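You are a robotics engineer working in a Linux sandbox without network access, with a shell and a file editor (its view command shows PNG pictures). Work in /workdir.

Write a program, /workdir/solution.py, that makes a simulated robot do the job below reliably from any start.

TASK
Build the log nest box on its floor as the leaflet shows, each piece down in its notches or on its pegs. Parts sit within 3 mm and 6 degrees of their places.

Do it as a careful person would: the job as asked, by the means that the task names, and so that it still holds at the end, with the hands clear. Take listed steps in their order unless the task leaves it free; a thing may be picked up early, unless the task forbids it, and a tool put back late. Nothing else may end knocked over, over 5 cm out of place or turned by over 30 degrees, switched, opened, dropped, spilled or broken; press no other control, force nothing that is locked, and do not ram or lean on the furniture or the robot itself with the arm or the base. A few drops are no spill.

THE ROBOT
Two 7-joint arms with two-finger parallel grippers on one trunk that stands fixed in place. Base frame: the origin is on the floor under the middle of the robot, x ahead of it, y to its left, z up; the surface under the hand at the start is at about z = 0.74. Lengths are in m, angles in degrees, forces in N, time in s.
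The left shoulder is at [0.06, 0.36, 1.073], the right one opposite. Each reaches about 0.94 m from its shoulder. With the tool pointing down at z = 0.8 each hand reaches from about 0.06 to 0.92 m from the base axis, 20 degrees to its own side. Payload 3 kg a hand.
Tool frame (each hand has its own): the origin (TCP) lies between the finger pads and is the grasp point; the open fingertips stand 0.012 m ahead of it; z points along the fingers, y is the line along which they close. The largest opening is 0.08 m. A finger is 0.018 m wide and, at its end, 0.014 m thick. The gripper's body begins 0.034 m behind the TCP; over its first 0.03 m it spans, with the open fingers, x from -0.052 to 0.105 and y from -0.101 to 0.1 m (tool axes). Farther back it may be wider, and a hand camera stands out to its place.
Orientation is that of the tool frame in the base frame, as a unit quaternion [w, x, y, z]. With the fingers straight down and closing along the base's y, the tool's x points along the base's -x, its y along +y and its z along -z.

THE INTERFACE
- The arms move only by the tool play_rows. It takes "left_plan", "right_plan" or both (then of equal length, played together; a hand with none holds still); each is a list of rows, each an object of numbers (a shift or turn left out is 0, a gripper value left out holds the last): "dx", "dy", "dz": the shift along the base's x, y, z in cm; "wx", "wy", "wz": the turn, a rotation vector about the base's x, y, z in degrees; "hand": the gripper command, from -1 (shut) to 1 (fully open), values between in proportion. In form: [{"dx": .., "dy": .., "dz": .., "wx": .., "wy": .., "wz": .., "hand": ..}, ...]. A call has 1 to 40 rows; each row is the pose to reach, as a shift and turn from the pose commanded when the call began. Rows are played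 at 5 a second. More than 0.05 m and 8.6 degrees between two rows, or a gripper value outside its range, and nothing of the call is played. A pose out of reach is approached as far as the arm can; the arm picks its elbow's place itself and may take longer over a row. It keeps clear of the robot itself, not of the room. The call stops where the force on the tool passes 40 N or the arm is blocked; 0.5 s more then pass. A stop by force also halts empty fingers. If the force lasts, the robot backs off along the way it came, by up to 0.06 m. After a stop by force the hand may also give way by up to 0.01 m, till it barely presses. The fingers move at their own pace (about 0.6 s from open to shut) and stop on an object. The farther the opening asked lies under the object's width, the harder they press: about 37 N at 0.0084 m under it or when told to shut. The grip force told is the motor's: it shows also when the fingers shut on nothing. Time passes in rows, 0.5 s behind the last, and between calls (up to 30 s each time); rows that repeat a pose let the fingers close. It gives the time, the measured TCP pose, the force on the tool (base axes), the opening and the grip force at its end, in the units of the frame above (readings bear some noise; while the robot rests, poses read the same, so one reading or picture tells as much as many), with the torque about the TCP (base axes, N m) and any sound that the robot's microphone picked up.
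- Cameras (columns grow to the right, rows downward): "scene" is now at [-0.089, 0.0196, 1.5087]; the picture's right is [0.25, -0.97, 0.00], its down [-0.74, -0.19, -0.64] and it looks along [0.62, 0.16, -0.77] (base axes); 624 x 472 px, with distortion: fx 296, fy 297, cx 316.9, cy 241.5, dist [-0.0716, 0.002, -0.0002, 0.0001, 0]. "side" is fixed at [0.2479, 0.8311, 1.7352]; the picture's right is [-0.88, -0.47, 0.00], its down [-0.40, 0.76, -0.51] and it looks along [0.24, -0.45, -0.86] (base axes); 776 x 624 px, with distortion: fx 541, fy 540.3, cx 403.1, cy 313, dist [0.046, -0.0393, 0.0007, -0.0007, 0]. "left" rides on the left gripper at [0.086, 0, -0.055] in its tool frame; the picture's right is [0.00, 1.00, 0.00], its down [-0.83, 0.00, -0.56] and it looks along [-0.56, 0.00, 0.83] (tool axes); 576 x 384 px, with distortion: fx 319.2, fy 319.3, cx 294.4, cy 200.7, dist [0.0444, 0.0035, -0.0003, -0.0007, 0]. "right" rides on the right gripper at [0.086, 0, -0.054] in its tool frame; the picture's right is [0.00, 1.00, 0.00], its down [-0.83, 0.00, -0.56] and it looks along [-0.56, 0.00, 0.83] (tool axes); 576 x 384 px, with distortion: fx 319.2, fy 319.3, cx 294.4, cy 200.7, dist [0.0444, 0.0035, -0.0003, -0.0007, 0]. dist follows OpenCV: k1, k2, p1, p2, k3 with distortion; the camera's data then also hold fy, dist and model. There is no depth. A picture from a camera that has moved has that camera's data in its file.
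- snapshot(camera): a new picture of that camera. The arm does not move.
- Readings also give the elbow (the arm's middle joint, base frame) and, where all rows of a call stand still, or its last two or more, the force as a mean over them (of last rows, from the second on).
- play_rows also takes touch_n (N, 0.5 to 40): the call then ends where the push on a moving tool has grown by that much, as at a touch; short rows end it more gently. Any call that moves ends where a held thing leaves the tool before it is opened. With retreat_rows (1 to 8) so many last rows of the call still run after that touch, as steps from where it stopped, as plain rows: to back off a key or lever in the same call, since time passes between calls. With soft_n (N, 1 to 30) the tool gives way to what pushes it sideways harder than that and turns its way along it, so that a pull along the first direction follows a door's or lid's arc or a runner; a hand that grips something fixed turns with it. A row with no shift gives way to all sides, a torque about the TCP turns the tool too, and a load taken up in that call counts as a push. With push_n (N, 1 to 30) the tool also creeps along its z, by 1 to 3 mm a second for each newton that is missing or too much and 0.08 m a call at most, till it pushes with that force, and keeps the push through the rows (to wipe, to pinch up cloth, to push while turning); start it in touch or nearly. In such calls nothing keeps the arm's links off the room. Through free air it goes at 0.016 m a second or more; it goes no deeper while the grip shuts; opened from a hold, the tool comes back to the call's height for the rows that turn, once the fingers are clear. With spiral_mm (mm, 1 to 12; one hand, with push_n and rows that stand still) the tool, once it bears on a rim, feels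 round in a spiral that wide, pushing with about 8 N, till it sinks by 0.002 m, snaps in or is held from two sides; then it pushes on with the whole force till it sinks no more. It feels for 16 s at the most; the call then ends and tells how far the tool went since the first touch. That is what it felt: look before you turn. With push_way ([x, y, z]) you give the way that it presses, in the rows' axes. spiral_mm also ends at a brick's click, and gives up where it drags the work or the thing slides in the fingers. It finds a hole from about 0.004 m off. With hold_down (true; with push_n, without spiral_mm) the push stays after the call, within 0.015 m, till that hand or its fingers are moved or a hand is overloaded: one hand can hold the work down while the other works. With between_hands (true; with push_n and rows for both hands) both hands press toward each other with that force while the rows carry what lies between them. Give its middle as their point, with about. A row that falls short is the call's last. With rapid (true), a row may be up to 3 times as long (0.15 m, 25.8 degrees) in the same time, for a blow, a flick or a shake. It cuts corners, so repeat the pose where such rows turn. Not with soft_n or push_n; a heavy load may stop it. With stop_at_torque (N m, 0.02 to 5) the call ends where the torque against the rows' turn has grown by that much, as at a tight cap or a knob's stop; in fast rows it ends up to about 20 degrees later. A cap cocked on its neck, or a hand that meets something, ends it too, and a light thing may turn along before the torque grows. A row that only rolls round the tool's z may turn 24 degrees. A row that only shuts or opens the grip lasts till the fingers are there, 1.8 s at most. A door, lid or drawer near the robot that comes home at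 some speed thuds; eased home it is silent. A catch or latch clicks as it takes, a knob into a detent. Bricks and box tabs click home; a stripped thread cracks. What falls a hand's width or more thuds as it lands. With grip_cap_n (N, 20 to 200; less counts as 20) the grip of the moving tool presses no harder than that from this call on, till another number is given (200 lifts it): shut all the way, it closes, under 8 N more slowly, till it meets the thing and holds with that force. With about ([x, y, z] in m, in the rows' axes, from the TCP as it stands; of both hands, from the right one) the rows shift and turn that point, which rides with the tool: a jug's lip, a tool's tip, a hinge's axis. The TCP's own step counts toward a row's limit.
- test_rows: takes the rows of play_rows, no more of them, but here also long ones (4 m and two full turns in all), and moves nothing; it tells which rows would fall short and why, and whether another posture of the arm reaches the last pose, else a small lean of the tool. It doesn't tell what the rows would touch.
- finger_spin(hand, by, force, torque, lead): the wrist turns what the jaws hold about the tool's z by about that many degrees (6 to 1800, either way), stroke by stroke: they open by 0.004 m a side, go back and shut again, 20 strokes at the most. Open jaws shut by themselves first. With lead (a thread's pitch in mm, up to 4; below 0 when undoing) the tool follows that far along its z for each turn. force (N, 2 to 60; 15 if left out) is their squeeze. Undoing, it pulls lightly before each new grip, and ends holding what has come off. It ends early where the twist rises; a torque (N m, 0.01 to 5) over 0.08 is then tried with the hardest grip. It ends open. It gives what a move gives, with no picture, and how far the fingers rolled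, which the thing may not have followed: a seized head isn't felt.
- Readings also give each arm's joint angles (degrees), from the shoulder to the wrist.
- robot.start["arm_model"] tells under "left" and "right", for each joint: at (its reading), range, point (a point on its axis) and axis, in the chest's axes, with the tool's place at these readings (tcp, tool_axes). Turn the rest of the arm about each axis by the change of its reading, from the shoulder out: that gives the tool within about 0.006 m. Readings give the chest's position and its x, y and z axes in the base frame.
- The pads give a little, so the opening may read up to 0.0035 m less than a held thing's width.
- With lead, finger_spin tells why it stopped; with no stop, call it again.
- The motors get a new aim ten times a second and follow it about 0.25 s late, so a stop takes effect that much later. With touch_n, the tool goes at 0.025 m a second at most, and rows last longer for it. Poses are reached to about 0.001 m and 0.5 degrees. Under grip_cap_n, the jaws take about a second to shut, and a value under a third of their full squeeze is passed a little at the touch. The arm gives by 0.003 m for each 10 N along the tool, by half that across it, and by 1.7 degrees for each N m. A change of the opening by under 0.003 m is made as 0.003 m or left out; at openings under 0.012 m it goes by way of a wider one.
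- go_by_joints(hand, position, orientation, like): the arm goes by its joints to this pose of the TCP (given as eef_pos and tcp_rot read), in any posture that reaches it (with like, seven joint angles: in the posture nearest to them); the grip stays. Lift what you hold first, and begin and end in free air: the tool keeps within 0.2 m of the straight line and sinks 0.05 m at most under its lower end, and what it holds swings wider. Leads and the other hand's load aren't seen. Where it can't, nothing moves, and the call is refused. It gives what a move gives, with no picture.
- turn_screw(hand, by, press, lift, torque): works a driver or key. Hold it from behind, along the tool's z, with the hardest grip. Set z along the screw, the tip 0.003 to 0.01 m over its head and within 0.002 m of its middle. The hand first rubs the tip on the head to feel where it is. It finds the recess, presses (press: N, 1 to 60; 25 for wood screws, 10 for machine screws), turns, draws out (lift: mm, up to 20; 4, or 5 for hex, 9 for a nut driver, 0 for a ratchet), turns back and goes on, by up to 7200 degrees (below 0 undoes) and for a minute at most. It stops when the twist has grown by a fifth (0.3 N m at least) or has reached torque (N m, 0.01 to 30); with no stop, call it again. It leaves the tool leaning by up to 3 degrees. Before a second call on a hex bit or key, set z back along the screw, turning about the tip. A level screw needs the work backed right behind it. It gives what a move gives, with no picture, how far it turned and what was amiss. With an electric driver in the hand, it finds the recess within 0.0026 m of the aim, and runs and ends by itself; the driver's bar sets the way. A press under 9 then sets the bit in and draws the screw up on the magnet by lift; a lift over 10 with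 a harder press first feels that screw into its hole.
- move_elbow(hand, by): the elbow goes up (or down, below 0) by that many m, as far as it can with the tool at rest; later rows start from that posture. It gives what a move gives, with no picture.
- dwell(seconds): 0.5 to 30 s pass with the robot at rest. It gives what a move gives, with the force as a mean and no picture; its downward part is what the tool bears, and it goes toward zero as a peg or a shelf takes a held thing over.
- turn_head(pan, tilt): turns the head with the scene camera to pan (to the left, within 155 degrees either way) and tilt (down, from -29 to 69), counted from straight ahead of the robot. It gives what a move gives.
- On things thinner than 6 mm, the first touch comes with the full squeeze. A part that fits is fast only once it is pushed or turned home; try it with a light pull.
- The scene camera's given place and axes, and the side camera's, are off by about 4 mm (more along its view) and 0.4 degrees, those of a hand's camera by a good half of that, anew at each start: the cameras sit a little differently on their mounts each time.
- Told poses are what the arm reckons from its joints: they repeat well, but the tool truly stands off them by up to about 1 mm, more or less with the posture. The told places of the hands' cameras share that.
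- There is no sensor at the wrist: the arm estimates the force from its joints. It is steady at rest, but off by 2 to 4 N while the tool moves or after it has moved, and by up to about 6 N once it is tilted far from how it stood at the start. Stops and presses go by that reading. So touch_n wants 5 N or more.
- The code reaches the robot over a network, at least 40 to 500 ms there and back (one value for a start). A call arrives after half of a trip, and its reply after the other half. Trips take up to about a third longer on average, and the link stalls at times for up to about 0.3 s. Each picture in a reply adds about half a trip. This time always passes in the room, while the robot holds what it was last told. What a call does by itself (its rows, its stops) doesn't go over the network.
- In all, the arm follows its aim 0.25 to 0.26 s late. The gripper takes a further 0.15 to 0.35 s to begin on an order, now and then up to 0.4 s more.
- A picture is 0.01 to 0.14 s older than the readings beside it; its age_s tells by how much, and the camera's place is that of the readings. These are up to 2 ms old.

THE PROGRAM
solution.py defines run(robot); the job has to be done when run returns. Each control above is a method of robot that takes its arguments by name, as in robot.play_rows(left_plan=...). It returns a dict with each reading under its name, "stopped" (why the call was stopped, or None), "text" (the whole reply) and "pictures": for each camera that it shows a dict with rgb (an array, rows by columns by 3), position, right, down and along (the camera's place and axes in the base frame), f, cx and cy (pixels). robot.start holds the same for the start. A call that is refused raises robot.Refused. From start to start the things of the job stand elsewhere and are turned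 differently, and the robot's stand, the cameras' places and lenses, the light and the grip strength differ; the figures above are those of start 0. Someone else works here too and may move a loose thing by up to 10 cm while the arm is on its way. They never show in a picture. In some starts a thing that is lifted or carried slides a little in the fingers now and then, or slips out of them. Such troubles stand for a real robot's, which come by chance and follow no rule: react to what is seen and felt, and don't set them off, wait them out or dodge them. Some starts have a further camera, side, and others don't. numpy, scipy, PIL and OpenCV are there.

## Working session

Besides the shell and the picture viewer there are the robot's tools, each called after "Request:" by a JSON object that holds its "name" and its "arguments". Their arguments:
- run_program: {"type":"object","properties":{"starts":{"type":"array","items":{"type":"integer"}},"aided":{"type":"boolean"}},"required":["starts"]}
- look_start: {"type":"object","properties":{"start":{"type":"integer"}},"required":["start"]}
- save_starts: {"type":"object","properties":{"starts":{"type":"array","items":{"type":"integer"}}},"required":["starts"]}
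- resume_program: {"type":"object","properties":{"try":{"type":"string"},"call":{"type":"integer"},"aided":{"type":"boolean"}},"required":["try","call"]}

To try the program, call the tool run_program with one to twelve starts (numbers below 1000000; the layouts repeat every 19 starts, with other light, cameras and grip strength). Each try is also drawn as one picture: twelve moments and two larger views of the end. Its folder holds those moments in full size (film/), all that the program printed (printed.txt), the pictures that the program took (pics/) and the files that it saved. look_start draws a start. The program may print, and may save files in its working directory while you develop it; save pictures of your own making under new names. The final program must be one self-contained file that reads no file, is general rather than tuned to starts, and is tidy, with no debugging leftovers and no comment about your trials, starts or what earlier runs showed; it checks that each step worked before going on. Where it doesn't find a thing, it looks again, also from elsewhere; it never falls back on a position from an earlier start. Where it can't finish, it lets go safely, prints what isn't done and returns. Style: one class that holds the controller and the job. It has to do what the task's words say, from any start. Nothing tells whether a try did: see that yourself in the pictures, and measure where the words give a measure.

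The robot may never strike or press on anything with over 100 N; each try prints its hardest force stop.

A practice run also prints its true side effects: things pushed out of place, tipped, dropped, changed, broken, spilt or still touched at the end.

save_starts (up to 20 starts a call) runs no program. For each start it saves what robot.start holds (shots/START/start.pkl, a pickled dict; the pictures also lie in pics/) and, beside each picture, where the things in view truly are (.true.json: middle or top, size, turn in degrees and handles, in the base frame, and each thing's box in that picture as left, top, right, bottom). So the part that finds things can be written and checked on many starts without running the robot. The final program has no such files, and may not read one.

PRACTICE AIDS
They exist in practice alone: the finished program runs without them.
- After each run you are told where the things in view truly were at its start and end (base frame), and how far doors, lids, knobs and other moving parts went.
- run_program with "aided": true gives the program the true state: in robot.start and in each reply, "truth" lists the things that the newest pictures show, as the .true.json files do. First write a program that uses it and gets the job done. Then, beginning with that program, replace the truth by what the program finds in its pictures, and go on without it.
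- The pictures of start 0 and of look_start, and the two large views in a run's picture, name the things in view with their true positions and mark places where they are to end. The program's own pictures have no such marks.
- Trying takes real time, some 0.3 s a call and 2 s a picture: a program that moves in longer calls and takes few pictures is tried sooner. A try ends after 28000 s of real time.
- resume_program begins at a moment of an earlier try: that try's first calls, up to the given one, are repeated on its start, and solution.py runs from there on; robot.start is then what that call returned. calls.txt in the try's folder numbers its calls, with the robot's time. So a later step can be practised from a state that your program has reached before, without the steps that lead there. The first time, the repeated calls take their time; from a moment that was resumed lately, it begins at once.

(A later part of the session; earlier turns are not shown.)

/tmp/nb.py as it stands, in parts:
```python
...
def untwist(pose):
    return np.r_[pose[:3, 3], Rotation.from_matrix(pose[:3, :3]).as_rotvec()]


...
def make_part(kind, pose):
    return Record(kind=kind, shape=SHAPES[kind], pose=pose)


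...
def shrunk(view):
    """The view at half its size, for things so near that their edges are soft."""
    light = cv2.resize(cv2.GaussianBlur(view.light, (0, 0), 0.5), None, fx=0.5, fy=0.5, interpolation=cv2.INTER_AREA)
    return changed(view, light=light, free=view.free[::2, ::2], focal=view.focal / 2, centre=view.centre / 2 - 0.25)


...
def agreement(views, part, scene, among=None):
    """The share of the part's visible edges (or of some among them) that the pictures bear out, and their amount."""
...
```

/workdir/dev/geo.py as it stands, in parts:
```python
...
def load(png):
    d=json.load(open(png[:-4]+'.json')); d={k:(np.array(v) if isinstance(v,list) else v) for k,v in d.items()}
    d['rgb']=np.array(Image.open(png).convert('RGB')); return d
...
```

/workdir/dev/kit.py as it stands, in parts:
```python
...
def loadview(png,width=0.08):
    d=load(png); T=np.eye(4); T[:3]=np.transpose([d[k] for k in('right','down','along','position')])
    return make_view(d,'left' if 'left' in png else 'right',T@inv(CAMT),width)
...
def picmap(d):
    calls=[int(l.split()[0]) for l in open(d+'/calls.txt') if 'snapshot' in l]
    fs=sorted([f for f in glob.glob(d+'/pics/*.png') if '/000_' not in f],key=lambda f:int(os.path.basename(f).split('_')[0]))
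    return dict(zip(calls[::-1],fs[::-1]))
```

```bash
cd /workdir; sed -n 270,530p src/e_job.py; cat src/z_dev.py
```

```text
    def plan_next(self):
        """The next thing to do: right what has fallen, clear away what the house would hem in, or build."""
        fallen = [part for part in self.loose
                  if askew(part) or (lie_of(part) is not UPRIGHT and part.kind != "chimney")]
        for part in sorted(fallen, key=lambda part: -cloud_of([part])[:, 2].mean()):
            if plan := self.plan_righting(part) or self.plan_access([part]):
                return plan

        piece = self.pieces_to_come()[0]
        standing, grown = without(self.loose, *fallen), self.house + [piece] + self.fixtures
        hemmed = [part for part in standing if distance(part, self.house[0]) < 0.3
                  and self.effort(part, grown) > self.effort(part, self.fixtures) + 3]
        parts = ([part for part in hemmed if part.kind == piece.kind][:1]
                 or [part for part in standing if part.kind == piece.kind])
        for part in without(hemmed, *parts):
            if plan := self.plan_aside(part):
                return plan
        if plan := self.plan_building(parts, piece) or self.plan_access(parts):
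            return plan
        raise RuntimeError(f"found no {piece.kind} that a hand can get at")

    # ------------------------------------------------------------ handling

    def confirm(self, hand, part):
        """Looks whether a loose part and its neighbours lie as they should, and corrects the part's pose."""
        views, others = [self.look(hand)], without(self.scene(), part)
        fit(views, [([part], leeway(part))], self.scene(), (12, 8, 5, 3, 2, 2))
        rolled = likeness(views, changed(part, pose=part.pose @ frame(roll=90)), others) if part.kind in LOGS else 0
        if likeness(views, part, others) < max(0.6, rolled - 0.04):
            raise RuntimeError(f"the {part.kind} does not lie as expected")
        for other in without(self.loose, part):
            share, amount = agreement([shrunk(views[0])], other, self.scene())
            if amount > 30 and share < 0.35:
                raise RuntimeError(f"a {other.kind} is no longer where it was")

    def reach(self, hand, tool, opening):
        """Goes along the fingers to the pose, ready to stop at a touch."""
        self.reaching = Record(hand=hand, opening=opening)
        self.play(hand, [backed(tool, way) for way in range(85, -1, -5)], touch_n=8)
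        if apart(self.tool(hand), tool)[0] > 3.5 * MM:
            raise RuntimeError(f"the {hand} hand met something")

    def approach(self, plan):
        """Brings the fingers to the plan's part, after a close look at it."""
        plan.part.pose = plan.start
        self.travel(plan.hand, backed(plan.start @ plan.grip, 90), plan.opening)
        self.confirm(plan.hand, plan.part)
        self.reach(plan.hand, plan.part.pose @ plan.grip, plan.opening)

    def squeeze(self, hand, width):
        shut = self.set_fingers(hand, 0) or self.set_fingers(hand, 0)
        if not shut or abs(self.width(hand) - width) > 1 + width / 10:
            raise RuntimeError(f"the {hand} fingers did not close on their part")

    def pick(self, plan):
        """Takes the plan's part up. One that lies askew may be wedged, so it is drawn straight up."""
        self.approach(plan)
        self.squeeze(plan.hand, plan.width)
        self.loose, self.held = without(self.loose, plan.part), plan
        self.withdraw(plan.hand, UP if askew(plan.part) else None)

    def sight(self):
        """Measures how the held part sits in the fingers, and gives the picture."""
        plan = self.held
        views = [self.look(plan.hand)]
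        plan.part.pose = self.tool(plan.hand) @ inv(plan.grip)
        if plan.part.kind == "chimney":
            fit(views, [([plan.part], IN_HAND)], [], (16, 10, 6, 4, 3, 2))
        else:
            search([shrunk(views[0])], plan.part, SLIDE, IN_HAND)
        plan.seat = inv(plan.part.pose) @ self.tool(plan.hand)
        return views

    def sight_house(self):
        """Measures, in one picture, both the held part and where the house stands."""
        views = self.sight()
        self.house = self.house_at(self.house[0].pose, len(self.house) - 1)
        scene = self.scene() + [self.held.part]
        fit(views, [(self.house, HOUSE)], scene, (8, 5, 3, 2, 2))
        if joint_agreement(views, self.house, scene) < 0.35:
            raise RuntimeError("the house is no longer as it was")

    def lower(self, goal, start):
        """Brings the held part down onto the goal by touch, from that height, and tells how many mm it stays short."""
        plan = self.held
        heights = [*range(start, 20, -5), 20, 19, 17, *range(15, 0, -2), -0.3]
        self.reaching = Record(hand=plan.hand, opening=plan.release)
        self.play(plan.hand, [raised(goal, height, plan.up) @ plan.seat for height in heights], touch_n=8)
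        return (self.tool(plan.hand) - goal @ plan.seat)[:3, 3] @ plan.up / MM

    def release(self):
        """Lets go and draws the hand back."""
        plan, self.held = self.held, None
        self.set_fingers(plan.hand, plan.release)
        self.withdraw(plan.hand)

    def set_down(self, plan):
        self.travel(plan.hand, raised(plan.goal, 70) @ plan.seat)
        self.sight()
        self.move(plan.hand, raised(plan.goal, 45) @ plan.seat)
        self.lower(plan.goal, 40)
        self.release()
        plan.part.pose = plan.goal
        self.loose.append(plan.part)
        self.confirm(plan.hand, plan.part)

    def fetch(self, plan):
        self.pick(plan)
        self.set_down(plan)

    def put_away(self):
        """Sets the held part down on the open table."""
        held = self.held
        held.part.pose = self.tool(held.hand) @ inv(held.grip)
        grip = Record(hand=held.hand, pose=held.grip, width=held.width, cost=0)
        take = Record(grip=grip, pose=held.part.pose, opening=0, cost=0)
        plan = self.first_workable(self.plans_aside(held.part, [take], self.set_down))
        if not plan:
            raise RuntimeError(f"there is no place to put the {held.part.kind}")
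        self.held = plan
        self.set_down(plan)

    def shove(self, plan):
        """Presses lightly on the part's top and drags it."""
        self.approach(plan)
        tool, way = raised(plan.part.pose @ plan.grip, -2), (plan.goal - plan.start)[:3, 3]
        self.play(plan.hand, [frame(*way * share) @ tool for share in (0, 0, *np.linspace(0, 1, 13))])
        self.withdraw(plan.hand)
        plan.part.pose = plan.goal
        self.confirm(plan.hand, plan.part)

    def hand_over(self, plan):
        """One hand lifts a part that lies on its side; the other takes it over by its flanks and stands it up."""
        other, grip = other_than(plan.hand), second_grip(plan.part)
        self.pick(plan)
        self.travel(plan.hand, plan.goal @ plan.grip)
        self.sight()
        self.travel(other, backed(plan.part.pose @ grip, 90), 46)
        self.reach(other, plan.part.pose @ grip, 46)
        self.squeeze(other, 22)
        self.release()
        self.held = changed(plan, hand=other, grip=grip, seat=grip, width=22, release=38)
        self.put_away()

    def build_in(self, plan):
        hand, part = plan.hand, plan.part
        place = inv(self.house[0].pose) @ plan.goal

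        def over(height):
            return raised(self.house[0].pose @ self.aim @ place, height, plan.up) @ plan.seat

        self.pick(plan)
        self.travel(hand, over(70))
        self.sight_house()
        for height in (22, 32, 22):
            self.move(hand, over(height))
            self.sight_house()
            if self.lower(self.house[0].pose @ self.aim @ place, height - 2) < 3:
                break
        else:
            raise RuntimeError(f"the {part.kind} does not go down")
        self.release()
        views = [self.look(hand)]
        part.pose = self.house[0].pose @ place
        fit(views, [(self.house, HOUSE), ([part], IN_PLACE)], self.scene() + [part], (10, 7, 5, 3, 2, 2))
        off, angle = apart(part.pose, self.house[0].pose @ place)
        if off > 6 * MM or angle > 6 or likeness(views, part, self.scene()) < 0.5:
            raise RuntimeError(f"the {part.kind} does not sit in its place")
        self.house = self.house_at(self.house[0].pose, len(self.house))
        if len(self.house[1:]) in range(6, 17, 2):
            self.plumb()

    def plumb(self):
        """The notches' play adds up: measures how far the top has strayed, and aims the next pieces against it."""
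        floor, count, strays = self.house[0].pose, len(self.house[1:]), []
        for view in self.close_views(self.nearer_hand(floor[:3, 3]), floor[:3, 3], back=0.08):
            house = self.house_at(floor, count)
            scene = house + self.loose + self.fixtures
            fit([view], [(house, HOUSE)], scene, (8, 5, 3, 2))
            fit([view], [(house[:3], PLAY), (house[-4:], PLAY)], scene, (3, 2, 2))
            strays.append(untwist(inv(house[0].pose) @ house[-1].pose @ inv(STEPS[count - 1][1])))
        if strays:
            self.strays.append(np.mean(strays, axis=0))
            self.aim = twist(np.clip(-0.7 * self.strays[-1] - 0.45 * sum(self.strays), -1.2 * PLAY, 1.2 * PLAY))

    def clear_hands(self):
        """Draws back a hand that is down among the parts, and puts what is still held on the table."""
        if self.reaching:
            if not (self.held and self.held.hand == self.reaching.hand):
                self.set_fingers(self.reaching.hand, self.reaching.opening)
            self.withdraw(self.reaching.hand)
        if self.held:
            self.put_away()

    def let_go(self):
        """As a last resort, lowers what is still held straight down till it touches, and leaves it there."""
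        if held := self.held:
            held.up, held.part.pose = UP, self.tool(held.hand) @ inv(held.seat)
            height = int((cloud_of([held.part])[:, 2].min() - TABLE) / MM)
            self.lower(raised(held.part.pose, -height), height)
            self.release()

    # ------------------------------------------------------------ the job

    def carry_out(self, plan):
        """Where a plan fails, its places are noted, so that the next one goes another way."""
        try:
            plan.act(plan)
        except self.troubles:
            self.mishaps += [(plan.start @ plan.grip)[:3, 3], self.tool(plan.hand)[:3, 3]]
            raise

    def build_next(self):
        """Gets one more piece to sit, and tells whether that succeeded. After a setback it takes stock anew."""
        count, sure = len(self.house), bool(self.house)
        self.mishaps, self.setbacks = [], 0
        for _ in range(MOST_MOVES):
            try:
                if sure:
                    self.carry_out(self.plan_next())
                else:
                    self.clear_hands()
                    self.survey()
                if len(self.house) > count:
                    return True
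                sure = True
            except self.troubles as trouble:
                print(f"Piece {max(count, 1)}: {trouble}.")
                self.setbacks, sure = self.setbacks + 1, False
                if self.setbacks > MOST_SETBACKS:
                    break
        return False

    def build(self):
        while len(self.house) <= len(STEPS) and self.build_next():
            pass

    def finish(self):
        """Frees and parks both hands, and tells what is not done."""
        for act in (self.clear_hands, self.let_go, *(partial(self.park, hand) for hand in HANDS)):
            try:
                act()
            except self.troubles as trouble:
                print(f"While clearing the hands: {trouble}.")
        left = [kind for kind, _ in STEPS[len(self.house[1:]):]]
        print(f"Not built in: {', '.join(left)}." if left else "The nest box is built.")


def run(robot):
    builder = NestBoxBuilder(robot)
    builder.build()
    builder.finish()


# ======== development hook (not part of the final program)
def run(robot):
    import pickle, time, traceback, os, builtins
    LOG = open('log.txt', 'w'); FITS = []; N = [0]; T = [0.0]; STATES = []; TRUTH = {}; TOOLS = {}
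    def log(*a):
        builtins.print('[%d %.0fs]' % (N[0], T[0]), *a, file=LOG, flush=True)
    class Proxy:
        start = robot.start if 'arm_model' in robot.start else {**pickle.load(open('/workdir/shots/0/start.pkl', 'rb')), **robot.start}
        Refused = robot.Refused
        def __getattr__(s, name):
            def call(**k):
                N[0] += 1
                o = getattr(robot, name)(**k)
                T[0] = o.get('time', T[0])
                if name == 'test_rows':
                    if any('fall short' in q for q in o): log('TEST', o['text'][:300])
                elif name != 'snapshot':
                    h = 'left' if 'left_plan' in k or k.get('hand') == 'left' else 'right'
                    TOOLS[N[0]] = (h, o[h + '_eef_pos'], o[h + '_tcp_rot'], o[h + '_width'], o[h + '_force'], o[h + '_joint angles'])
                    if name == 'go_by_joints': log('UNWIND', h, o[h + '_joint angles'])
                    if o['stopped'] or 'sound' in o['text'].lower() or 'heard' in o['text'].lower(): log('STOP', h, o['stopped'], o[h + '_eef_pos'], o[h + '_force'], o[h + '_width'], {q: v for q, v in o.items() if 'sound' in q or 'hear' in q})
                    if o[h + '_elbow'][2] < 1.05: log('low elbow', h, o[h + '_elbow'], o[h + '_joint angles'])
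                elif 'truth' in o: TRUTH[N[0]] = o['truth']
                return o
            return call
    g = globals()
    def tw(T): return np.array2string(untwist(T) * [1e3, 1e3, 1e3, 57.3, 57.3, 57.3], precision=1, suppress_small=True, max_line_width=200)
    def state(s): return {k: ([(p.kind, p.pose.copy()) for p in v] if k in ('house', 'loose', 'fixtures') else np.packbits(v > 0) if k == 'ground' else dict(v)) for k, v in vars(s).items() if k in ('house', 'loose', 'fixtures', 'ground', 'mounts') and v is not None}
    def dump(): pickle.dump((FITS, STATES, TRUTH, TOOLS), open('fits.pkl', 'wb'))
    real_fit = fit; QUIET = [0]
    def my_fit(views, bodies, scene, radii, mounts=None):
        before = [b[0][0].pose.copy() for b in bodies]
        real_fit(views, bodies, scene, radii, mounts)
        if mounts: log('mounts', *(tw(m) for m in mounts.values()))
        if len(views) == 1 and views[0].light.shape[0] > 300 and not QUIET[0]:
            FITS.append((views[0].n, views[0].hand, views[0].pose, views[0].width, [(p.kind, p.pose.copy()) for p in (scene + [q for b in bodies for q in b[0] if all(q is not r for r in scene)])], before))
            for (parts, sp), b in zip(bodies, before):
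                sa = np.array([agreement(views, p, scene) for p in parts]); p = parts[0]
                log('   fit', p.kind, tw(inv(b) @ p.pose), 'like %.2f' % likeness(views, p, scene), 'agr %.2f amt %d' % (sa[:, 0] @ sa[:, 1] / (sa[:, 1].sum() + 1e-6), sa[:, 1].sum()),
                    'rolled %.2f' % likeness(views, changed(p, pose=p.pose @ frame(roll=90)), without(scene, p)) if p.kind in LOGS else '')
    g['fit'] = my_fit
    real_search = search
    def my_search(views, part, *a):
        b = part.pose.copy(); real_search(views, part, *a); log('   search', part.kind, tw(inv(b) @ part.pose), 'agr %.2f' % agreement(views, part, [])[0])
        FITS.append((views[0].n, views[0].hand, views[0].pose, views[0].width, [(part.kind, part.pose.copy())], [b]))
    g['search'] = my_search
    rng = np.random.default_rng(int(abs(robot.start['left_eef_pos'][0]) * 1e4) + DEV_SEED)
    DEV_TOPPLE = list(TOPPLE)
    DROPS = {int(rng.choice(steps)): rng.uniform(*share) for steps, share in DEV_DROPS}
    class Dev(NestBoxBuilder):
        drop = None
        def look(s, hand):
            v = super().look(hand); v.n = N[0]; v.width = s.width(hand); return v
        def survey(s):
            n = N[0]; t = time.process_time()
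            try: super().survey()
            finally:
                log('survey from', n, 'house', len(s.house) - 1, dict(Counter(p.kind for p in s.loose)), np.sort([getattr(p, 'likeness', 1) for p in s.loose])[:4].round(2), '%.0fs' % (time.process_time() - t))
                for p in s.loose:
                    if askew(p) or lie_of(p) is not UPRIGHT: log('   fallen', p.kind, tw(p.pose), 'askew' if askew(p) else 'lying', '%.2f' % p.likeness)
        def plan_next(s):
            STATES.append((N[0], state(s))); dump()
            if len(s.house) > DEV_STOP: raise KeyError('stop')
            if DEV_TOPPLE:
                while DEV_TOPPLE:
                    kind = DEV_TOPPLE.pop()
                    plan = next(filter(None, (s.plan_aside(p) for p in s.loose if p.kind == kind and lie_of(p) is UPRIGHT)))
                    s.pick(plan); h = plan.hand; s.travel(h, raised(plan.goal, 90) @ plan.grip); a = rng.choice([-1, 1])
                    s.play(h, [raised(plan.goal, 90 - 3 * k) @ frame(roll=a * 7 * k) @ plan.grip for k in range(9)])
                    s.held = None; s.set_fingers(h, 50); s.play(h, [raised(plan.goal, 66 + 8 * k) @ frame(roll=a * 7 * (8 - k)) @ plan.grip for k in range(9)])
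                    plan.part.pose = plan.goal @ frame(roll=90); s.loose.append(plan.part); log('DROP', kind, plan.goal[:2, 3].round(3))
                DEV_TOPPLE.clear(); raise RuntimeError('toppled')
            t = time.process_time(); plan = super().plan_next()
            log('== step', len(s.house), plan.act.__name__, plan.hand, plan.part.kind, plan.part.pose[:2, 3].round(3), '->', plan.goal[:2, 3].round(3), 'cost %.1f open %d' % (plan.cost, plan.opening), 'grip', tw(plan.grip @ DOWN), '%.0fs' % (time.process_time() - t))
            s.drop = DROPS.pop(len(s.house), None) if plan.act.__name__ == 'build_in' else None
            return plan
        def travel(s, hand, goal, *a, **k):
            if s.drop is not None and s.held:
                poses = s.route(hand, s.tool(hand), goal, s.held); share, s.drop = s.drop, None
                s.play(hand, [s.tool(hand)] + poses[:int(len(poses) * share)]); log('DROP', s.held.part.kind, s.tool(hand)[:3, 3].round(3))
                a = rng.uniform(3, 7) * rng.choice([-1, 1]); s.play(hand, [s.tool(hand) @ frame(roll=k * a) for k in (1, 2, 3, 4)])
                s.set_fingers(hand, s.held.width + 10)
                s.set_fingers(hand, 0)
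            super().travel(hand, goal, *a, **k)
        def around(s):
            f = s.house[0].pose; h = s.nearer_hand(f[:3, 3]); b = s.polar(h, f)[0]; cloud = cloud_of(s.scene())
            poses = [frame(*f[:2, 3], cloud_of(s.house)[:, 2].max() + 0.2, b + yaw) @ frame(-0.08, pitch=8) @ DOWN for yaw in (125, 40, 0, -40, -125)]
            return s.look_from(h, [p for p in poses if s.berth(h, p, 80, cloud)[0] < 3])
        def look_from(s, hand, poses):
            V = super().look_from(hand, poses)
            for v in V: FITS.append((v.n, v.hand, v.pose, v.width, [(p.kind, p.pose.copy()) for p in s.scene()], 'view')) if QUIET[0] else 0
            return V
        def plumb(s):
            QUIET[0] = 1
            try:
                super().plumb(); R = s.house[0].pose[:2, :2]
                log('PLUMB', len(s.house) - 1, 'aim base', (R @ s.aim[:2, 3] * 1e3).round(2), 'yaw %.2f' % heading(s.aim), 'stray', (R @ s.strays[-1][:2] * 1e3).round(2) if s.strays else None)
                if len(s.house) - 1 in DEV_AROUND: s.around()
            finally: QUIET[0] = 0
        def finish(s):
            QUIET[0] = 1
            if len(s.house) > 20 and DEV_AROUND: s.around()
            super().finish()
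        def lower(s, goal, *a):
            h = s.held.hand; f0 = np.array(s.readings[h + '_force']); r = super().lower(goal, *a)
            log('   lower short %.2f' % r, 'dF', (s.readings[h + '_force'] - f0).round(1), 'w', s.readings[h + '_width'], 'err', tw(inv(goal) @ s.tool(h) @ inv(s.held.seat))); return r
    job = Dev(Proxy()); t0 = time.time()
    g['print'] = lambda *a: (log('PRINT', *a), builtins.print('[%d]' % N[0], *a))
    if DEV_RESUME:
        st = [q for k, q in pickle.load(open('/workdir/runs/%s/fits.pkl' % DEV_RESUME[0], 'rb'))[1] if k <= DEV_RESUME[1]][-1]
        job.calibrated = True; job.mounts = st['mounts']; job.house, job.loose, job.fixtures = ([make_part(*p) for p in st[k]] for k in ('house', 'loose', 'fixtures'))
        job.ground = np.unpackbits(st['ground'])[:GRID[..., 0].size].reshape(GRID.shape[:2]).astype(np.float32)
    try:
        if DEV_RESUME: job.survey()
        job.build(); job.finish()
    except Exception: log(traceback.format_exc()); builtins.print(traceback.format_exc()[-300:])
    STATES.append((N[0], state(job))); dump()
    builtins.print('built', len(job.house) - 1, 'real %.0f' % (time.time() - t0))


DEV_SEED = 0
DEV_AROUND = (99,)
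DEV_RESUME = None
DEV_STOP = 99
TOPPLE = []
DEV_DROPS = []
```

```bash
cd /workdir; ls runs | tail -20; cat dev/ov.py; cat dev/t4.py; grep -n "" runs/027_start47/log.txt | tail -60 | cut -c1-220
```

```text
020_start44
020_start46
021_start30
021_start37
021_start38
021_start44
022_start44
023_start44
024_start44
025_start37
026_start44
027_start45
027_start47
027_start48
027_start50
027_start52
027_start53
027_start54
027_start55
027_start70
# overlays of logged fits: ov.py rundir n n n ...
from kit import *
d=sys.argv[1]; F,S,*_=pickle.load(open(d+"/fits.pkl","rb")); ims=[]; PM=picmap(d); ns=[int(a) for a in sys.argv[2:]]
for n in ns:
    f=[f for f in F if f[0]==n]
    if not f: ims.append(cv2.resize(load(PM[n])['rgb'],(1152,768))); continue
    n,h,pose,w,scene,before=f[-1]; v=loadview(PM[n],w*1e-3); v.pose=pose
    im=overlay(v,[make_part(*p) for p in scene],2); cv2.putText(im,str(n),(10,30),0,1,(255,255,255),2); ims.append(im)
tile(ims,min(len(ns),2 if len(ns)<5 else 3),'v/a.png',0.75 if len(ns)<5 else .55)
# offline: identification on saved overviews, then the planner with a fake robot
from kit import *
class Fake:
    Refused=KeyError
    def __init__(s,st): s.start=pickle.load(open(f'shots/{st}/start.pkl','rb'))
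    def test_rows(s,**k): return {}
def fakepark(job):
    def park(h):
        T=job.lookout(h,*LOOKOUTS[0]); job.readings[h+'_eef_pos']=T[:3,3]; job.readings[h+'_tcp_rot']=np.roll(Rotation.from_matrix(T[:3,:3]).as_quat(),1)
    job.park=park; park('left'); park('right')
def surveyed(s):
    f=f'/tmp/sw{s}.pkl'; job=NestBoxBuilder(Fake(s))
    if not os.path.exists(f):
        d=[d for d in (f'runs/{r}_start{s}' for r in('007','010','011','009','014','015')) if len(glob.glob(d+'/pics/*.png'))>16][0]
        views=[loadview(f) for f in sorted(glob.glob(d+'/pics/*.png')) if '000_' not in f][:14]
        for v in views: v.colours=colours(v)
        job.overview=lambda:views; job.close_views=lambda *a:[]; t=time.time()
        job.survey()
        pickle.dump(([(p.kind,p.pose) for p in job.scene()],job.ground),open(f,'wb'))
        print('likeness',np.sort([p.likeness for p in job.loose])[:4].round(2),'%.0fs'%(time.time()-t))
    P,job.ground=pickle.load(open(f,'rb')); P=[make_part(*p) for p in P]; job.house,job.loose,job.fixtures=P[:1],P[1:-1],P[-1:]
    fakepark(job)
    return job
def simulate(job,limit=40,stop=None):
    out=[]
    while len(job.house)<=len(STEPS) and len(out)<limit:
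        try: plan=job.plan_next()
        except RuntimeError as e: out.append('FAIL %s'%e); break
        p=plan.part; e=Rotation.from_matrix((plan.grip@DOWN)[:3,:3]).as_euler('XYZ',degrees=True); a=plan.act.__name__
        out.append('%s%s %s c%.1f o%d%s'%('' if a=='build_in' else a.upper()+'(%.2f,%.2f) '%tuple(plan.goal[:2,3]),plan.hand[0],p.kind[:5],plan.cost,plan.opening,' r%dp%d'%(round(e[0]),round(e[1])) if abs(e).max()>1 else ''))
        if a=='build_in':
            job.loose=without(job.loose,p); job.house=job.house_at(job.house[0].pose,len(job.house))
            if stop and stop(job): break
        elif a=='shove': p.pose=plan.goal
        elif a=='hand_over':
            o=other_than(plan.hand); SECOND_GRIP=second_grip(p); out[-1]+=' x%d'%(plan.grip[0,3]*1e3); T=plan.goal@SECOND_GRIP; job.readings[o+'_eef_pos']=T[:3,3]; job.readings[o+'_tcp_rot']=np.roll(Rotation.from_matrix(T[:3,:3]).as_quat(),1)
            job.loose=without(job.loose,p); job.held=changed(plan,hand=o,grip=SECOND_GRIP,seat=SECOND_GRIP,width=22)
            def set_down(q): p.pose=q.goal; job.loose.append(p); job.held=None; out.append('put %.2f %.2f c%.1f'%(*q.goal[:2,3],q.cost)); job.park(o)
            job.set_down=set_down
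            try: job.put_away()
            except RuntimeError as e: out.append('FAIL %s'%e); break
            del job.set_down
        else: p.pose=plan.goal
    return out
if __name__=='__main__':
  for s in map(int,sys.argv[1:]):
    job=surveyed(s); print('==',s,dict(Counter(p.kind for p in job.loose))); t0=time.time()
    print('; '.join(simulate(job)),'| t %.0f'%(time.time()-t0),flush=True)
def restored(d,n,layout=0):
    F,S,TR,TO=pickle.load(open(d+'/fits.pkl','rb')); st=[s for k,s in S if k<=n][-1]
    job=NestBoxBuilder(Fake(layout)); job.mounts=st['mounts']
    job.house,job.loose,job.fixtures=([make_part(*p) for p in st[k]] for k in('house','loose','fixtures'))
    job.ground=np.unpackbits(st['ground'])[:GRID[...,0].size].reshape(GRID.shape[:2]).astype(np.float32); fakepark(job)
    return job
23:[70 151s] == step 3 build_in left short log [ 0.458 -0.058] -> [0.436 0.122] cost 5.9 open 38 grip [-3.   0.   4.5  0.   0.   0. ] 3s
24:[72 158s]    fit short log [ 0.2  0.1  0.1 -0.  -0.  -0.1] like 0.90 agr 0.91 amt 276 rolled 0.66
25:[77 168s]    search short log [-0.3  0.7  0.5 -0.1  0.1 -0.6] agr 0.60
26:[77 168s]    fit floor [ 0.5 -0.2 -0.1 -0.  -0.  -0.1] like 0.77 agr 0.83 amt 451 
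27:[79 170s]    search short log [-0.4  0.9  0.4 -0.2  0.2 -0.6] agr 0.69
28:[79 170s]    fit floor [ 0.3 -0.1 -0.   0.  -0.1  0. ] like 0.79 agr 0.85 amt 248 
29:[80 173s]    lower short 1.04 dF [-3.8 -0.8  3.3] w 0.021 err [-0.6 -0.8  1.1 -0.1 -0.3 -0.4]
30:[83 177s]    fit floor [-0.2  0.2  0.1  0.   0.   0. ] like 0.83 agr 0.87 amt 617 
31:[83 177s]    fit short log [-1.4 -0.1  2.5  0.   0.8  0.3] like 0.80 agr 0.81 amt 278 rolled 0.61
32:[85 186s] UNWIND left [-20.5, -21.1, -19.7, 135.9, -6.0, 80.1, 6.0]
33:[86 186s] == step 4 build_in left short log [ 0.36  -0.166] -> [0.567 0.146] cost 7.1 open 38 grip [-3.   0.   4.5  0.   0.   0. ] 2s
34:[88 192s]    fit short log [ 0.4  0.3  0.2 -0.  -0.  -0. ] like 0.86 agr 0.87 amt 276 rolled 0.64
35:[93 204s]    search short log [-1.4  0.9 -0.3 -0.2 -0.1 -0.6] agr 0.65
36:[93 204s]    fit floor [-0.6 -0.3 -0.3 -0.   0.   0.1] like 0.80 agr 0.84 amt 462 
37:[95 206s]    search short log [-1.5  0.7 -0.7 -0.1  0.1 -0.6] agr 0.69
38:[95 206s]    fit floor [ 0.3  0.3  0.2  0.  -0.  -0. ] like 0.57 agr 0.63 amt 257 
39:[96 209s]    lower short 0.77 dF [-1.3  1.4  1.4] w 0.021 err [-0.2 -0.2  0.8  0.  -0.1 -0.2]
40:[99 213s]    fit floor [-0.2 -0.2 -0.1  0.   0.  -0. ] like 0.86 agr 0.90 amt 655 
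41:[99 213s]    fit short log [-0.8  0.   1.8  0.3  0.6  0.4] like 0.83 agr 0.84 amt 277 rolled 0.62
42:[100 213s] == step 5 build_in left long log [0.588 0.382] -> [0.51  0.087] cost 7.9 open 32 grip [-18.    0.    4.5   0.    0.    0. ] 3s
43:[102 222s]    fit long log [-0.4  0.3  0.1  0.  -0.   0. ] like 0.89 agr 0.90 amt 288 rolled 0.70
44:[104 229s] PRINT Piece 5: the left fingers did not close on their part.
45:[135 270s] survey from 106 house 4 {'chimney': 1, 'gable': 2, 'short log': 4, 'roof': 2, 'long log': 6, 'ridge': 1} [0.74 0.88 0.88 0.89] 55s
46:[135 270s]    fallen long log [515.  394.  750.8  71.7  65.4  65.4] lying 0.74
47:[137 303s] == step 5 hand_over left long log [0.515 0.394] -> [0.46 0.  ] cost 1.5 open 38 grip [-18.    4.5   0.  -90.    0.    0. ] 1s
48:[139 306s]    fit long log [-0.6  0.   0.6 -0.   0.  -0. ] like 0.53 agr 0.53 amt 224 rolled 0.44
49:[139 306s] PRINT Piece 5: the long log does not lie as expected.
50:[168 343s] survey from 139 house 4 {'short log': 4, 'long log': 6, 'ridge': 1, 'gable': 2, 'chimney': 1, 'roof': 2} [0.74 0.85 0.86 0.87] 18s
51:[168 343s]    fallen long log [514.7 393.7 751.1  71.7  65.4  65.4] lying 0.74
52:[170 366s] UNWIND right [-20.4, -21.0, -19.7, 135.8, -6.0, 80.2, 6.2]
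53:[171 366s] == step 5 hand_over left long log [0.515 0.394] -> [0.46 0.  ] cost 2.7 open 38 grip [-40.    4.5   0.  -90.    0.    0. ] 1s
54:[173 369s]    fit long log [-0.1  0.1  0.6 -0.   0.1 -0. ] like 0.52 agr 0.52 amt 218 rolled 0.45
55:[173 369s] PRINT Piece 5: the long log does not lie as expected.
56:[202 406s] survey from 173 house 4 {'ridge': 1, 'chimney': 1, 'long log': 6, 'roof': 2, 'short log': 4, 'gable': 2} [0.75 0.84 0.87 0.87] 15s
57:[202 406s]    fallen long log [515.  393.6 751.1  71.7  65.4  65.4] lying 0.75
58:[204 425s] == step 5 hand_over left long log [0.515 0.394] -> [0.46 0.  ] cost 3.5 open 38 grip [-18.   -4.5   0.   90.    0.    0. ] 1s
59:[206 430s]    fit long log [-1.2 -0.   1.3  0.  -0.1  0. ] like 0.47 agr 0.47 amt 201 rolled 0.35
60:[206 430s] PRINT Piece 5: the long log does not lie as expected.
61:[235 469s] survey from 206 house 4 {'gable': 2, 'roof': 2, 'short log': 4, 'long log': 6, 'chimney': 1, 'ridge': 1} [0.71 0.87 0.88 0.89] 57s
62:[237 501s] == step 5 build_in left long log [0.514 0.394] -> [0.51  0.087] cost 8.5 open 38 grip [-40.    0.    4.5   0.    0.    0. ] 3s
63:[239 506s]    fit long log [ 0.5 -0.6  0.2  0.   0.  -0.1] like 0.52 agr 0.52 amt 275 rolled 0.46
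64:[239 506s] PRINT Piece 5: the long log does not lie as expected.
65:[255 531s] UNWIND left [-20.1, -20.9, -19.9, 135.6, -6.0, 80.4, 5.8]
66:[269 547s] survey from 239 house 4 {'short log': 4, 'gable': 2, 'long log': 6, 'ridge': 1, 'chimney': 1, 'roof': 2} [0.75 0.84 0.89 0.89] 17s
67:[269 547s]    fallen long log [514.8 393.9 751.1  71.7  65.5  65.5] lying 0.75
68:[271 569s] UNWIND right [-20.3, -20.9, -19.8, 135.7, -5.9, 80.3, 5.8]
69:[272 569s] == step 5 hand_over left long log [0.515 0.394] -> [0.46 0.  ] cost 5.5 open 38 grip [-18.    4.5   0.  -90.    0.    0. ] 1s
70:[274 572s]    fit long log [-0.3  0.   0.5 -0.   0.  -0. ] like 0.52 agr 0.52 amt 220 rolled 0.43
71:[274 572s] PRINT Piece 5: the long log does not lie as expected.
72:[303 609s] survey from 274 house 4 {'roof': 2, 'short log': 4, 'long log': 6, 'ridge': 1, 'chimney': 1, 'gable': 2} [0.73 0.85 0.86 0.89] 16s
73:[303 609s]    fallen long log [514.5 393.9 751.2  71.7  65.5  65.5] lying 0.73
74:[305 628s] == step 5 hand_over left long log [0.514 0.394] -> [0.46 0.  ] cost 6.7 open 38 grip [-40.    4.5   0.  -90.    0.    0. ] 1s
75:[307 631s]    fit long log [-0.3  0.1  0.8 -0.  -0.  -0. ] like 0.53 agr 0.53 amt 219 rolled 0.42
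76:[307 631s] PRINT Piece 5: the long log does not lie as expected.
77:[336 668s] survey from 307 house 4 {'gable': 2, 'short log': 4, 'roof': 2, 'ridge': 1, 'chimney': 1, 'long log': 6} [0.73 0.88 0.89 0.89] 57s
78:[336 668s]    fallen long log [514.9 393.5 750.9  71.7  65.5  65.5] lying 0.73
79:[338 701s] == step 5 hand_over left long log [0.515 0.394] -> [0.46 0.  ] cost 7.5 open 38 grip [-18.   -4.5   0.   90.    0.    0. ] 1s
80:[340 706s]    fit long log [ 0.3 -0.   1.3  0.  -0.1  0. ] like 0.48 agr 0.49 amt 224 rolled 0.40
81:[340 706s] PRINT Piece 5: the long log does not lie as expected.
82:[341 711s] PRINT Not built in: long log, long log, short log, short log, long log, long log, short log, short log, long log, long log, gable, gable, ridge, roof, roof, chimney.
```

```bash
cd /workdir; grep -n "" runs/027_start70/log.txt | awk -F'[][ ]' '$2>=318 && $2<=375' | cut -c1-220; python dev/ov.py runs/027_start70 332 334 337 340
```

```text
151:[319 655s]    search gable [ 0.   0.1 -0.8 -0.4  0.4 -0. ] agr 0.72
152:[319 655s]    fit floor [-0.1  0.4  0.6  0.  -0.1  0. ] like 0.62 agr 0.63 amt 883 
153:[320 658s]    lower short 0.28 dF [0.2 0.5 2.3] w 0.0215 err [ 0.   0.9  0.3  0.3  0.1 -0. ]
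154:[323 662s]    fit floor [ 0.1 -0.3 -0.3  0.1 -0.1  0.2] like 0.76 agr 0.68 amt 995 
155:[323 662s]    fit gable [ 0.8  0.4 -0.2 -0.  -0.2  0.4] like 0.88 agr 0.78 amt 224 
156:[325 667s] == step 16 build_in right gable [ 0.73  -0.229] -> [0.621 0.254] cost 10.5 open 38 grip [ -1.    0.   53.5   0.  -22.    0. ] 0s
157:[327 673s]    fit gable [ 0.8 -0.4  0.3 -0.  -0.  -0.1] like 0.88 agr 0.78 amt 162 
158:[332 685s]    search gable [ 2.6  0.4 -0.1 -0.3 -4.4 -0.1] agr 0.82
159:[332 685s]    fit floor [ 0.   0.7  0.8  0.   0.  -0. ] like 0.42 agr 0.77 amt 384 
160:[334 687s]    search gable [ 6.1  0.3 -7.6 -0.  -1.5 -0.3] agr 0.65
161:[334 687s]    fit floor [-0.1 -0.3  0.5  0.1  0.  -0.4] like 0.59 agr 0.73 amt 506 
162:[335 690s] STOP right stopped in row 10 (right hand): the force on the tool changed by as much as was asked; the commanded pose now lies on the row's line, as far along as the tool got [0.6146, 0.2533, 0.9095] [0.0, 
163:[335 690s]    lower short 10.00 dF [-0.2  0.9  3.2] w 0.0212 err [-0.8  0.1 10.   0.   0.1  0.1]
164:[337 691s]    search gable [ 8.4  0.3 -3.5 -0.  -5.7 -0.3] agr 0.55
165:[337 691s]    fit floor [-0.4 -0.7 -0.1  0.   0.   0.2] like 0.60 agr 0.71 amt 473 
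166:[338 694s] STOP right stopped in row 10 (right hand): the force on the tool changed by as much as was asked; the commanded pose now lies on the row's line, as far along as the tool got [0.6178, 0.2528, 0.9098] [0.4, 
167:[338 694s]    lower short 14.50 dF [ 0.3 -0.8  0.7] w 0.0212 err [ 1.1  0.1 14.5  0.  -0.6 -0. ]
168:[340 695s]    search gable [ 0.1 -0.4 -1.2  0.4 -3.1  0.6] agr 0.32
169:[340 695s]    fit floor [0.2 0.3 0.1 0.  0.  0.1] like 0.55 agr 0.74 amt 541 
170:[341 698s] STOP right stopped in row 7 (right hand): the force on the tool changed by as much as was asked; the commanded pose now lies on the row's line, as far along as the tool got [0.6232, 0.2538, 0.9098] [0.0, -
171:[341 698s]    lower short 17.25 dF [-1.5 -1.2  2. ] w 0.0212 err [ 0.9  0.1 17.2  0.4 -0.2  0.1]
172:[341 698s] PRINT Piece 16: the gable does not go down.
173:[345 705s]    search gable [ 9.5  0.5 -7.1 -0.6 -2.9 -0.5] agr 0.66
174:[347 710s] STOP right stopped in row 16 (right hand): the force on the tool changed by as much as was asked; the commanded pose now lies on the row's line, as far along as the tool got [0.5711, -0.0811, 0.8063] [-0.4
175:[347 710s]    lower short 5.23 dF [-1.8 -0.3 -1.1] w 0.0212 err [ 0.7 -0.9  5.2 -0.1 -0.  -0.1]
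176:[350 714s]    fit gable [-4.8 -0.2  0.1  0.  -0.   0.3] like 0.87 agr 0.76 amt 175 
177:[352 720s] UNWIND right [-21.2, -21.1, -19.0, 135.9, -5.8, 79.9, 5.8]
178:[368 740s] UNWIND left [-20.7, -21.2, -19.4, 136.0, -6.0, 80.0, 6.0]
```

View /workdir/v/a.png

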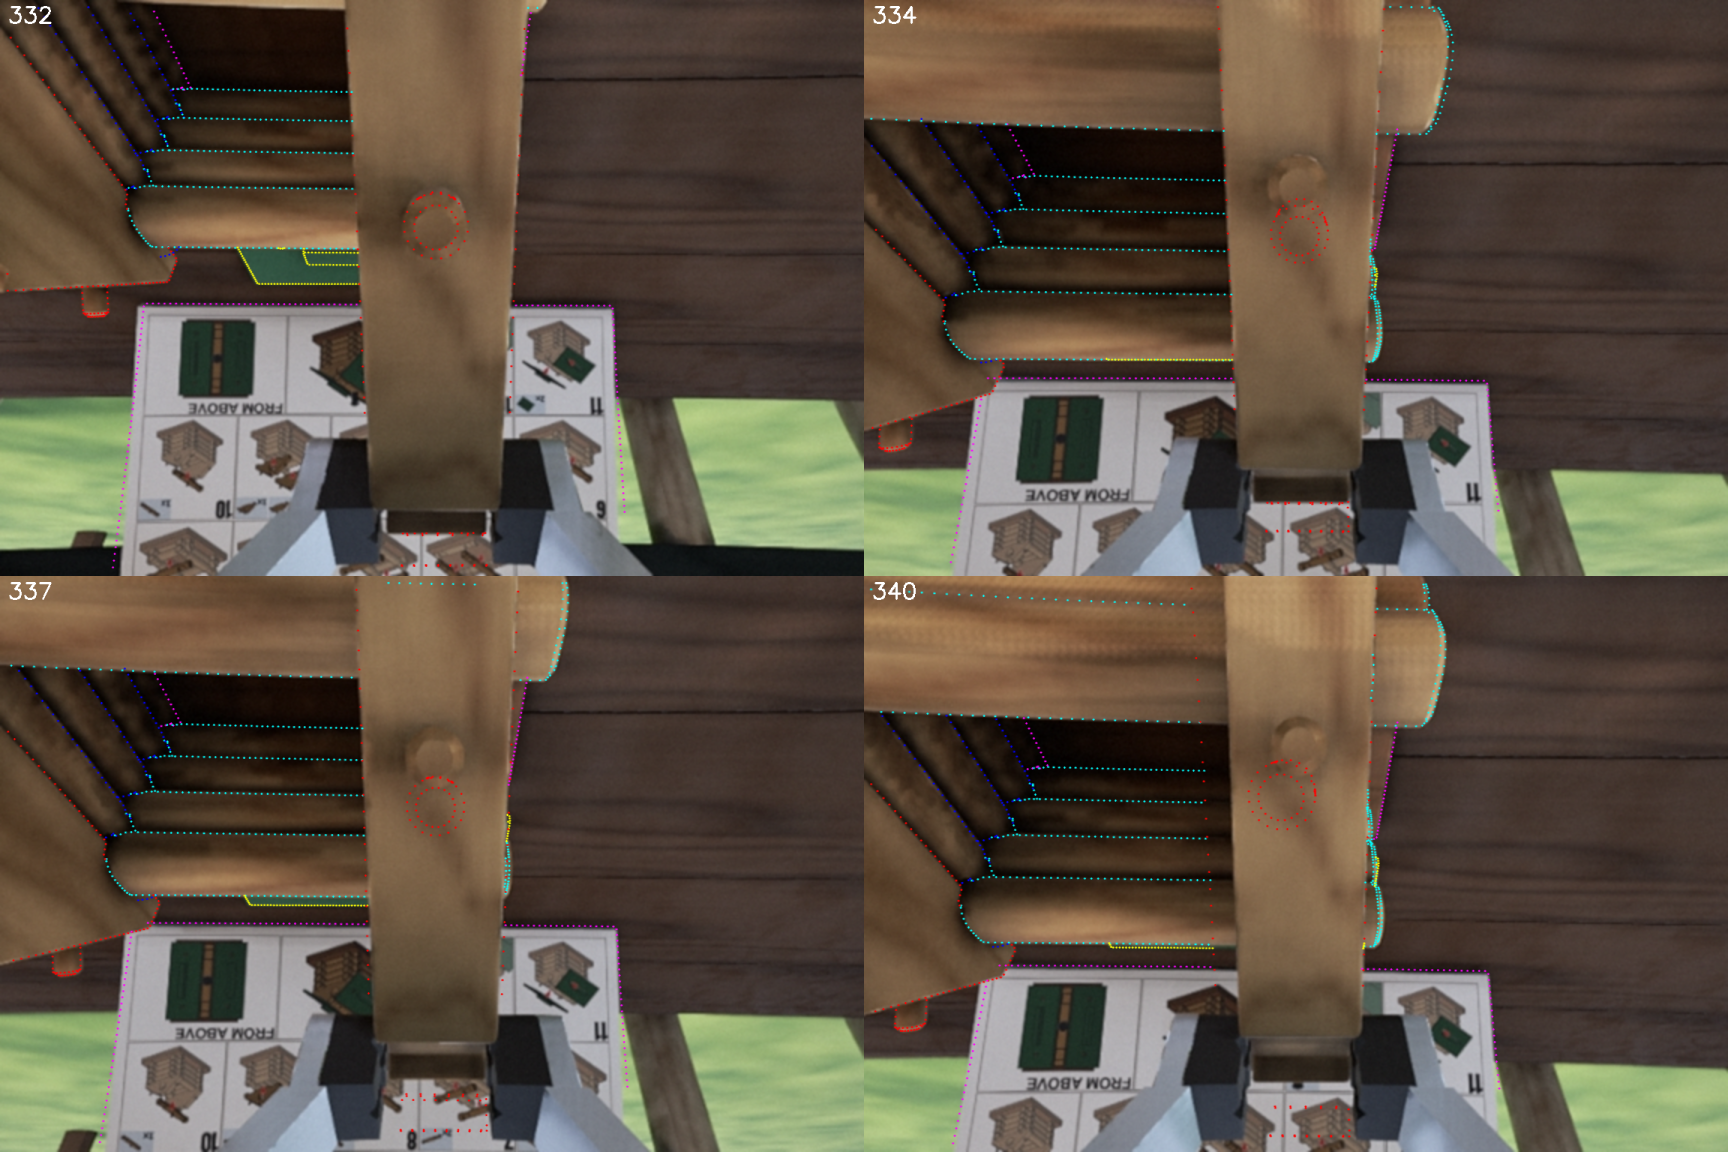

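```bash
cd /workdir; cat dev/kit.py; cat > dev/t29.py <<'EOF'
# gold in-hand search vs logged
from kit import *
out=[]
for d in sys.argv[1:]:
    F,S,TR,TO=pickle.load(open(d+"/fits.pkl","rb")); PM=picmap(d)
    for f in F:
        n,h,pose,w,scene,before=f
        if len(scene)!=1 or before=='view' or scene[0][0]=='chimney': continue
        v=loadview(PM[n],w*1e-3); v.pose=pose; v=shrunk(v)
        p=make_part(*scene[0]); a0=agreement([v],p,[])[0]; t0=untwist(inv(before[0])@p.pose)*[1e3,1e3,1e3,57.3,57.3,57.3]
        out.append((d,n,p.kind,a0,t0))
import collections
for k in ('long log','short log','ridge','gable','roof'):
    A=np.array([o[3] for o in out if o[2]==k]); T=np.array([o[4] for o in out if o[2]==k])
    print(k,len(A),'agr pct',np.percentile(A,[0,2,10,50,90]).round(2),'sd',T.std(0).round(1))
for o in out:
    if abs(o[4][0])>3.5 or abs(o[4][2])>3 or abs(o[4][4])>3 : print(o[0][-7:],o[1],o[2],'%.2f'%o[3],o[4].round(1))
EOF
python dev/t29.py runs/027_start*
```

```text
import sys,glob,json,pickle,time,os
import numpy as np, cv2
from PIL import Image
sys.path.insert(0,'/workdir/dev')
from geo import load
G={'__name__':'nb'}
open('/tmp/nb.py','w').write(''.join(open(f).read() for f in sorted(glob.glob('/workdir/src/[a-y]_*.py')))); exec(compile(open('/tmp/nb.py').read(),'/tmp/nb.py','exec'),G)
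globals().update({k:v for k,v in G.items() if not k.startswith('__')})
CAMT=np.eye(4); CAMT[:3,:3]=np.array([[0,1,0],[-.829,0,-.559],[-.559,0,.829]]).T; CAMT[:3,3]=[.086,0,-.055]
def loadview(png,width=0.08):
    d=load(png); T=np.eye(4); T[:3]=np.transpose([d[k] for k in('right','down','along','position')])
    return make_view(d,'left' if 'left' in png else 'right',T@inv(CAMT),width)
COL={'floor':(255,0,255),'long log':(0,255,255),'short log':(0,0,255),'gable':(255,0,0),'ridge':(0,255,0),'roof':(255,255,0),'chimney':(255,255,255),'leaflet':(255,0,255)}
def overlay(view,parts,k=2,scene=None):
    im=cv2.resize(view.rgb,None,fx=k,fy=k,interpolation=cv2.INTER_CUBIC)
    for p in parts:
        i=outline(view,p,scene or parts)
        for u in project(view,apply(p.pose,p.shape.points[i])): cv2.circle(im,tuple(np.round(((u+.5)*k-.5)*8).astype(int)),6,COL[p.kind],-1,cv2.LINE_AA,3)
    return im
def tile(ims,cols,out,scale=1):
    ims=list(ims)
    while len(ims)%cols: ims.append(0*ims[0])
    M=np.vstack([np.hstack(ims[i:i+cols]) for i in range(0,len(ims),cols)])
    Image.fromarray(cv2.resize(M,None,fx=scale,fy=scale,interpolation=cv2.INTER_AREA)).save(out)
def yawof(T): return np.degrees(np.arctan2(T[1,0],T[0,0]))
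def desc(p): return '%s %.1f %.1f %.1f y%.1f'%(p.kind,*(p.pose[:3,3]*1e3),yawof(p.pose))
def picmap(d):
    calls=[int(l.split()[0]) for l in open(d+'/calls.txt') if 'snapshot' in l]
    fs=sorted([f for f in glob.glob(d+'/pics/*.png') if '/000_' not in f],key=lambda f:int(os.path.basename(f).split('_')[0]))
    return dict(zip(calls[::-1],fs[::-1]))
long log 137 agr pct [0.57 0.59 0.65 0.71 0.81] sd [1.1 0.4 0.8 0.3 0.7 0.4]
short log 101 agr pct [0.4  0.56 0.65 0.74 0.83] sd [0.7 0.5 0.7 0.2 0.5 0.4]
ridge 16 agr pct [0.55 0.56 0.57 0.75 0.82] sd [1.6 0.4 0.7 0.3 0.5 0.6]
gable 37 agr pct [0.32 0.48 0.69 0.8  0.88] sd [2.8 0.5 1.6 0.4 1.5 0.3]
roof 33 agr pct [0.84 0.85 0.88 0.92 0.97] sd [0.9 0.7 1.6 0.2 0.3 0.2]
start48 312 short log 0.72 [-0.5  0.5 -3.4 -0.3 -1.6 -0.2]
start48 314 short log 0.72 [-0.6  0.6 -3.1 -0.5 -1.7 -0.2]
start55 275 long log 0.81 [-1.4 -0.3 -3.1 -0.   2.9  0.2]
start70 332 gable 0.82 [ 2.6  0.4 -0.1 -0.3 -4.4 -0.1]
start70 334 gable 0.65 [ 6.1  0.3 -7.6 -0.  -1.5 -0.3]
start70 337 gable 0.55 [ 8.4  0.3 -3.5 -0.  -5.7 -0.3]
start70 340 gable 0.32 [ 0.1 -0.4 -1.2  0.4 -3.1  0.6]
start70 345 gable 0.66 [ 9.5  0.5 -7.1 -0.6 -2.9 -0.5]
start70 477 roof 0.94 [ 1.3  0.1 -5.7 -0.3 -1.1 -0.1]
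start70 479 roof 0.97 [ 1.7  0.3 -5.8 -0.1 -0.7  0. ]
```

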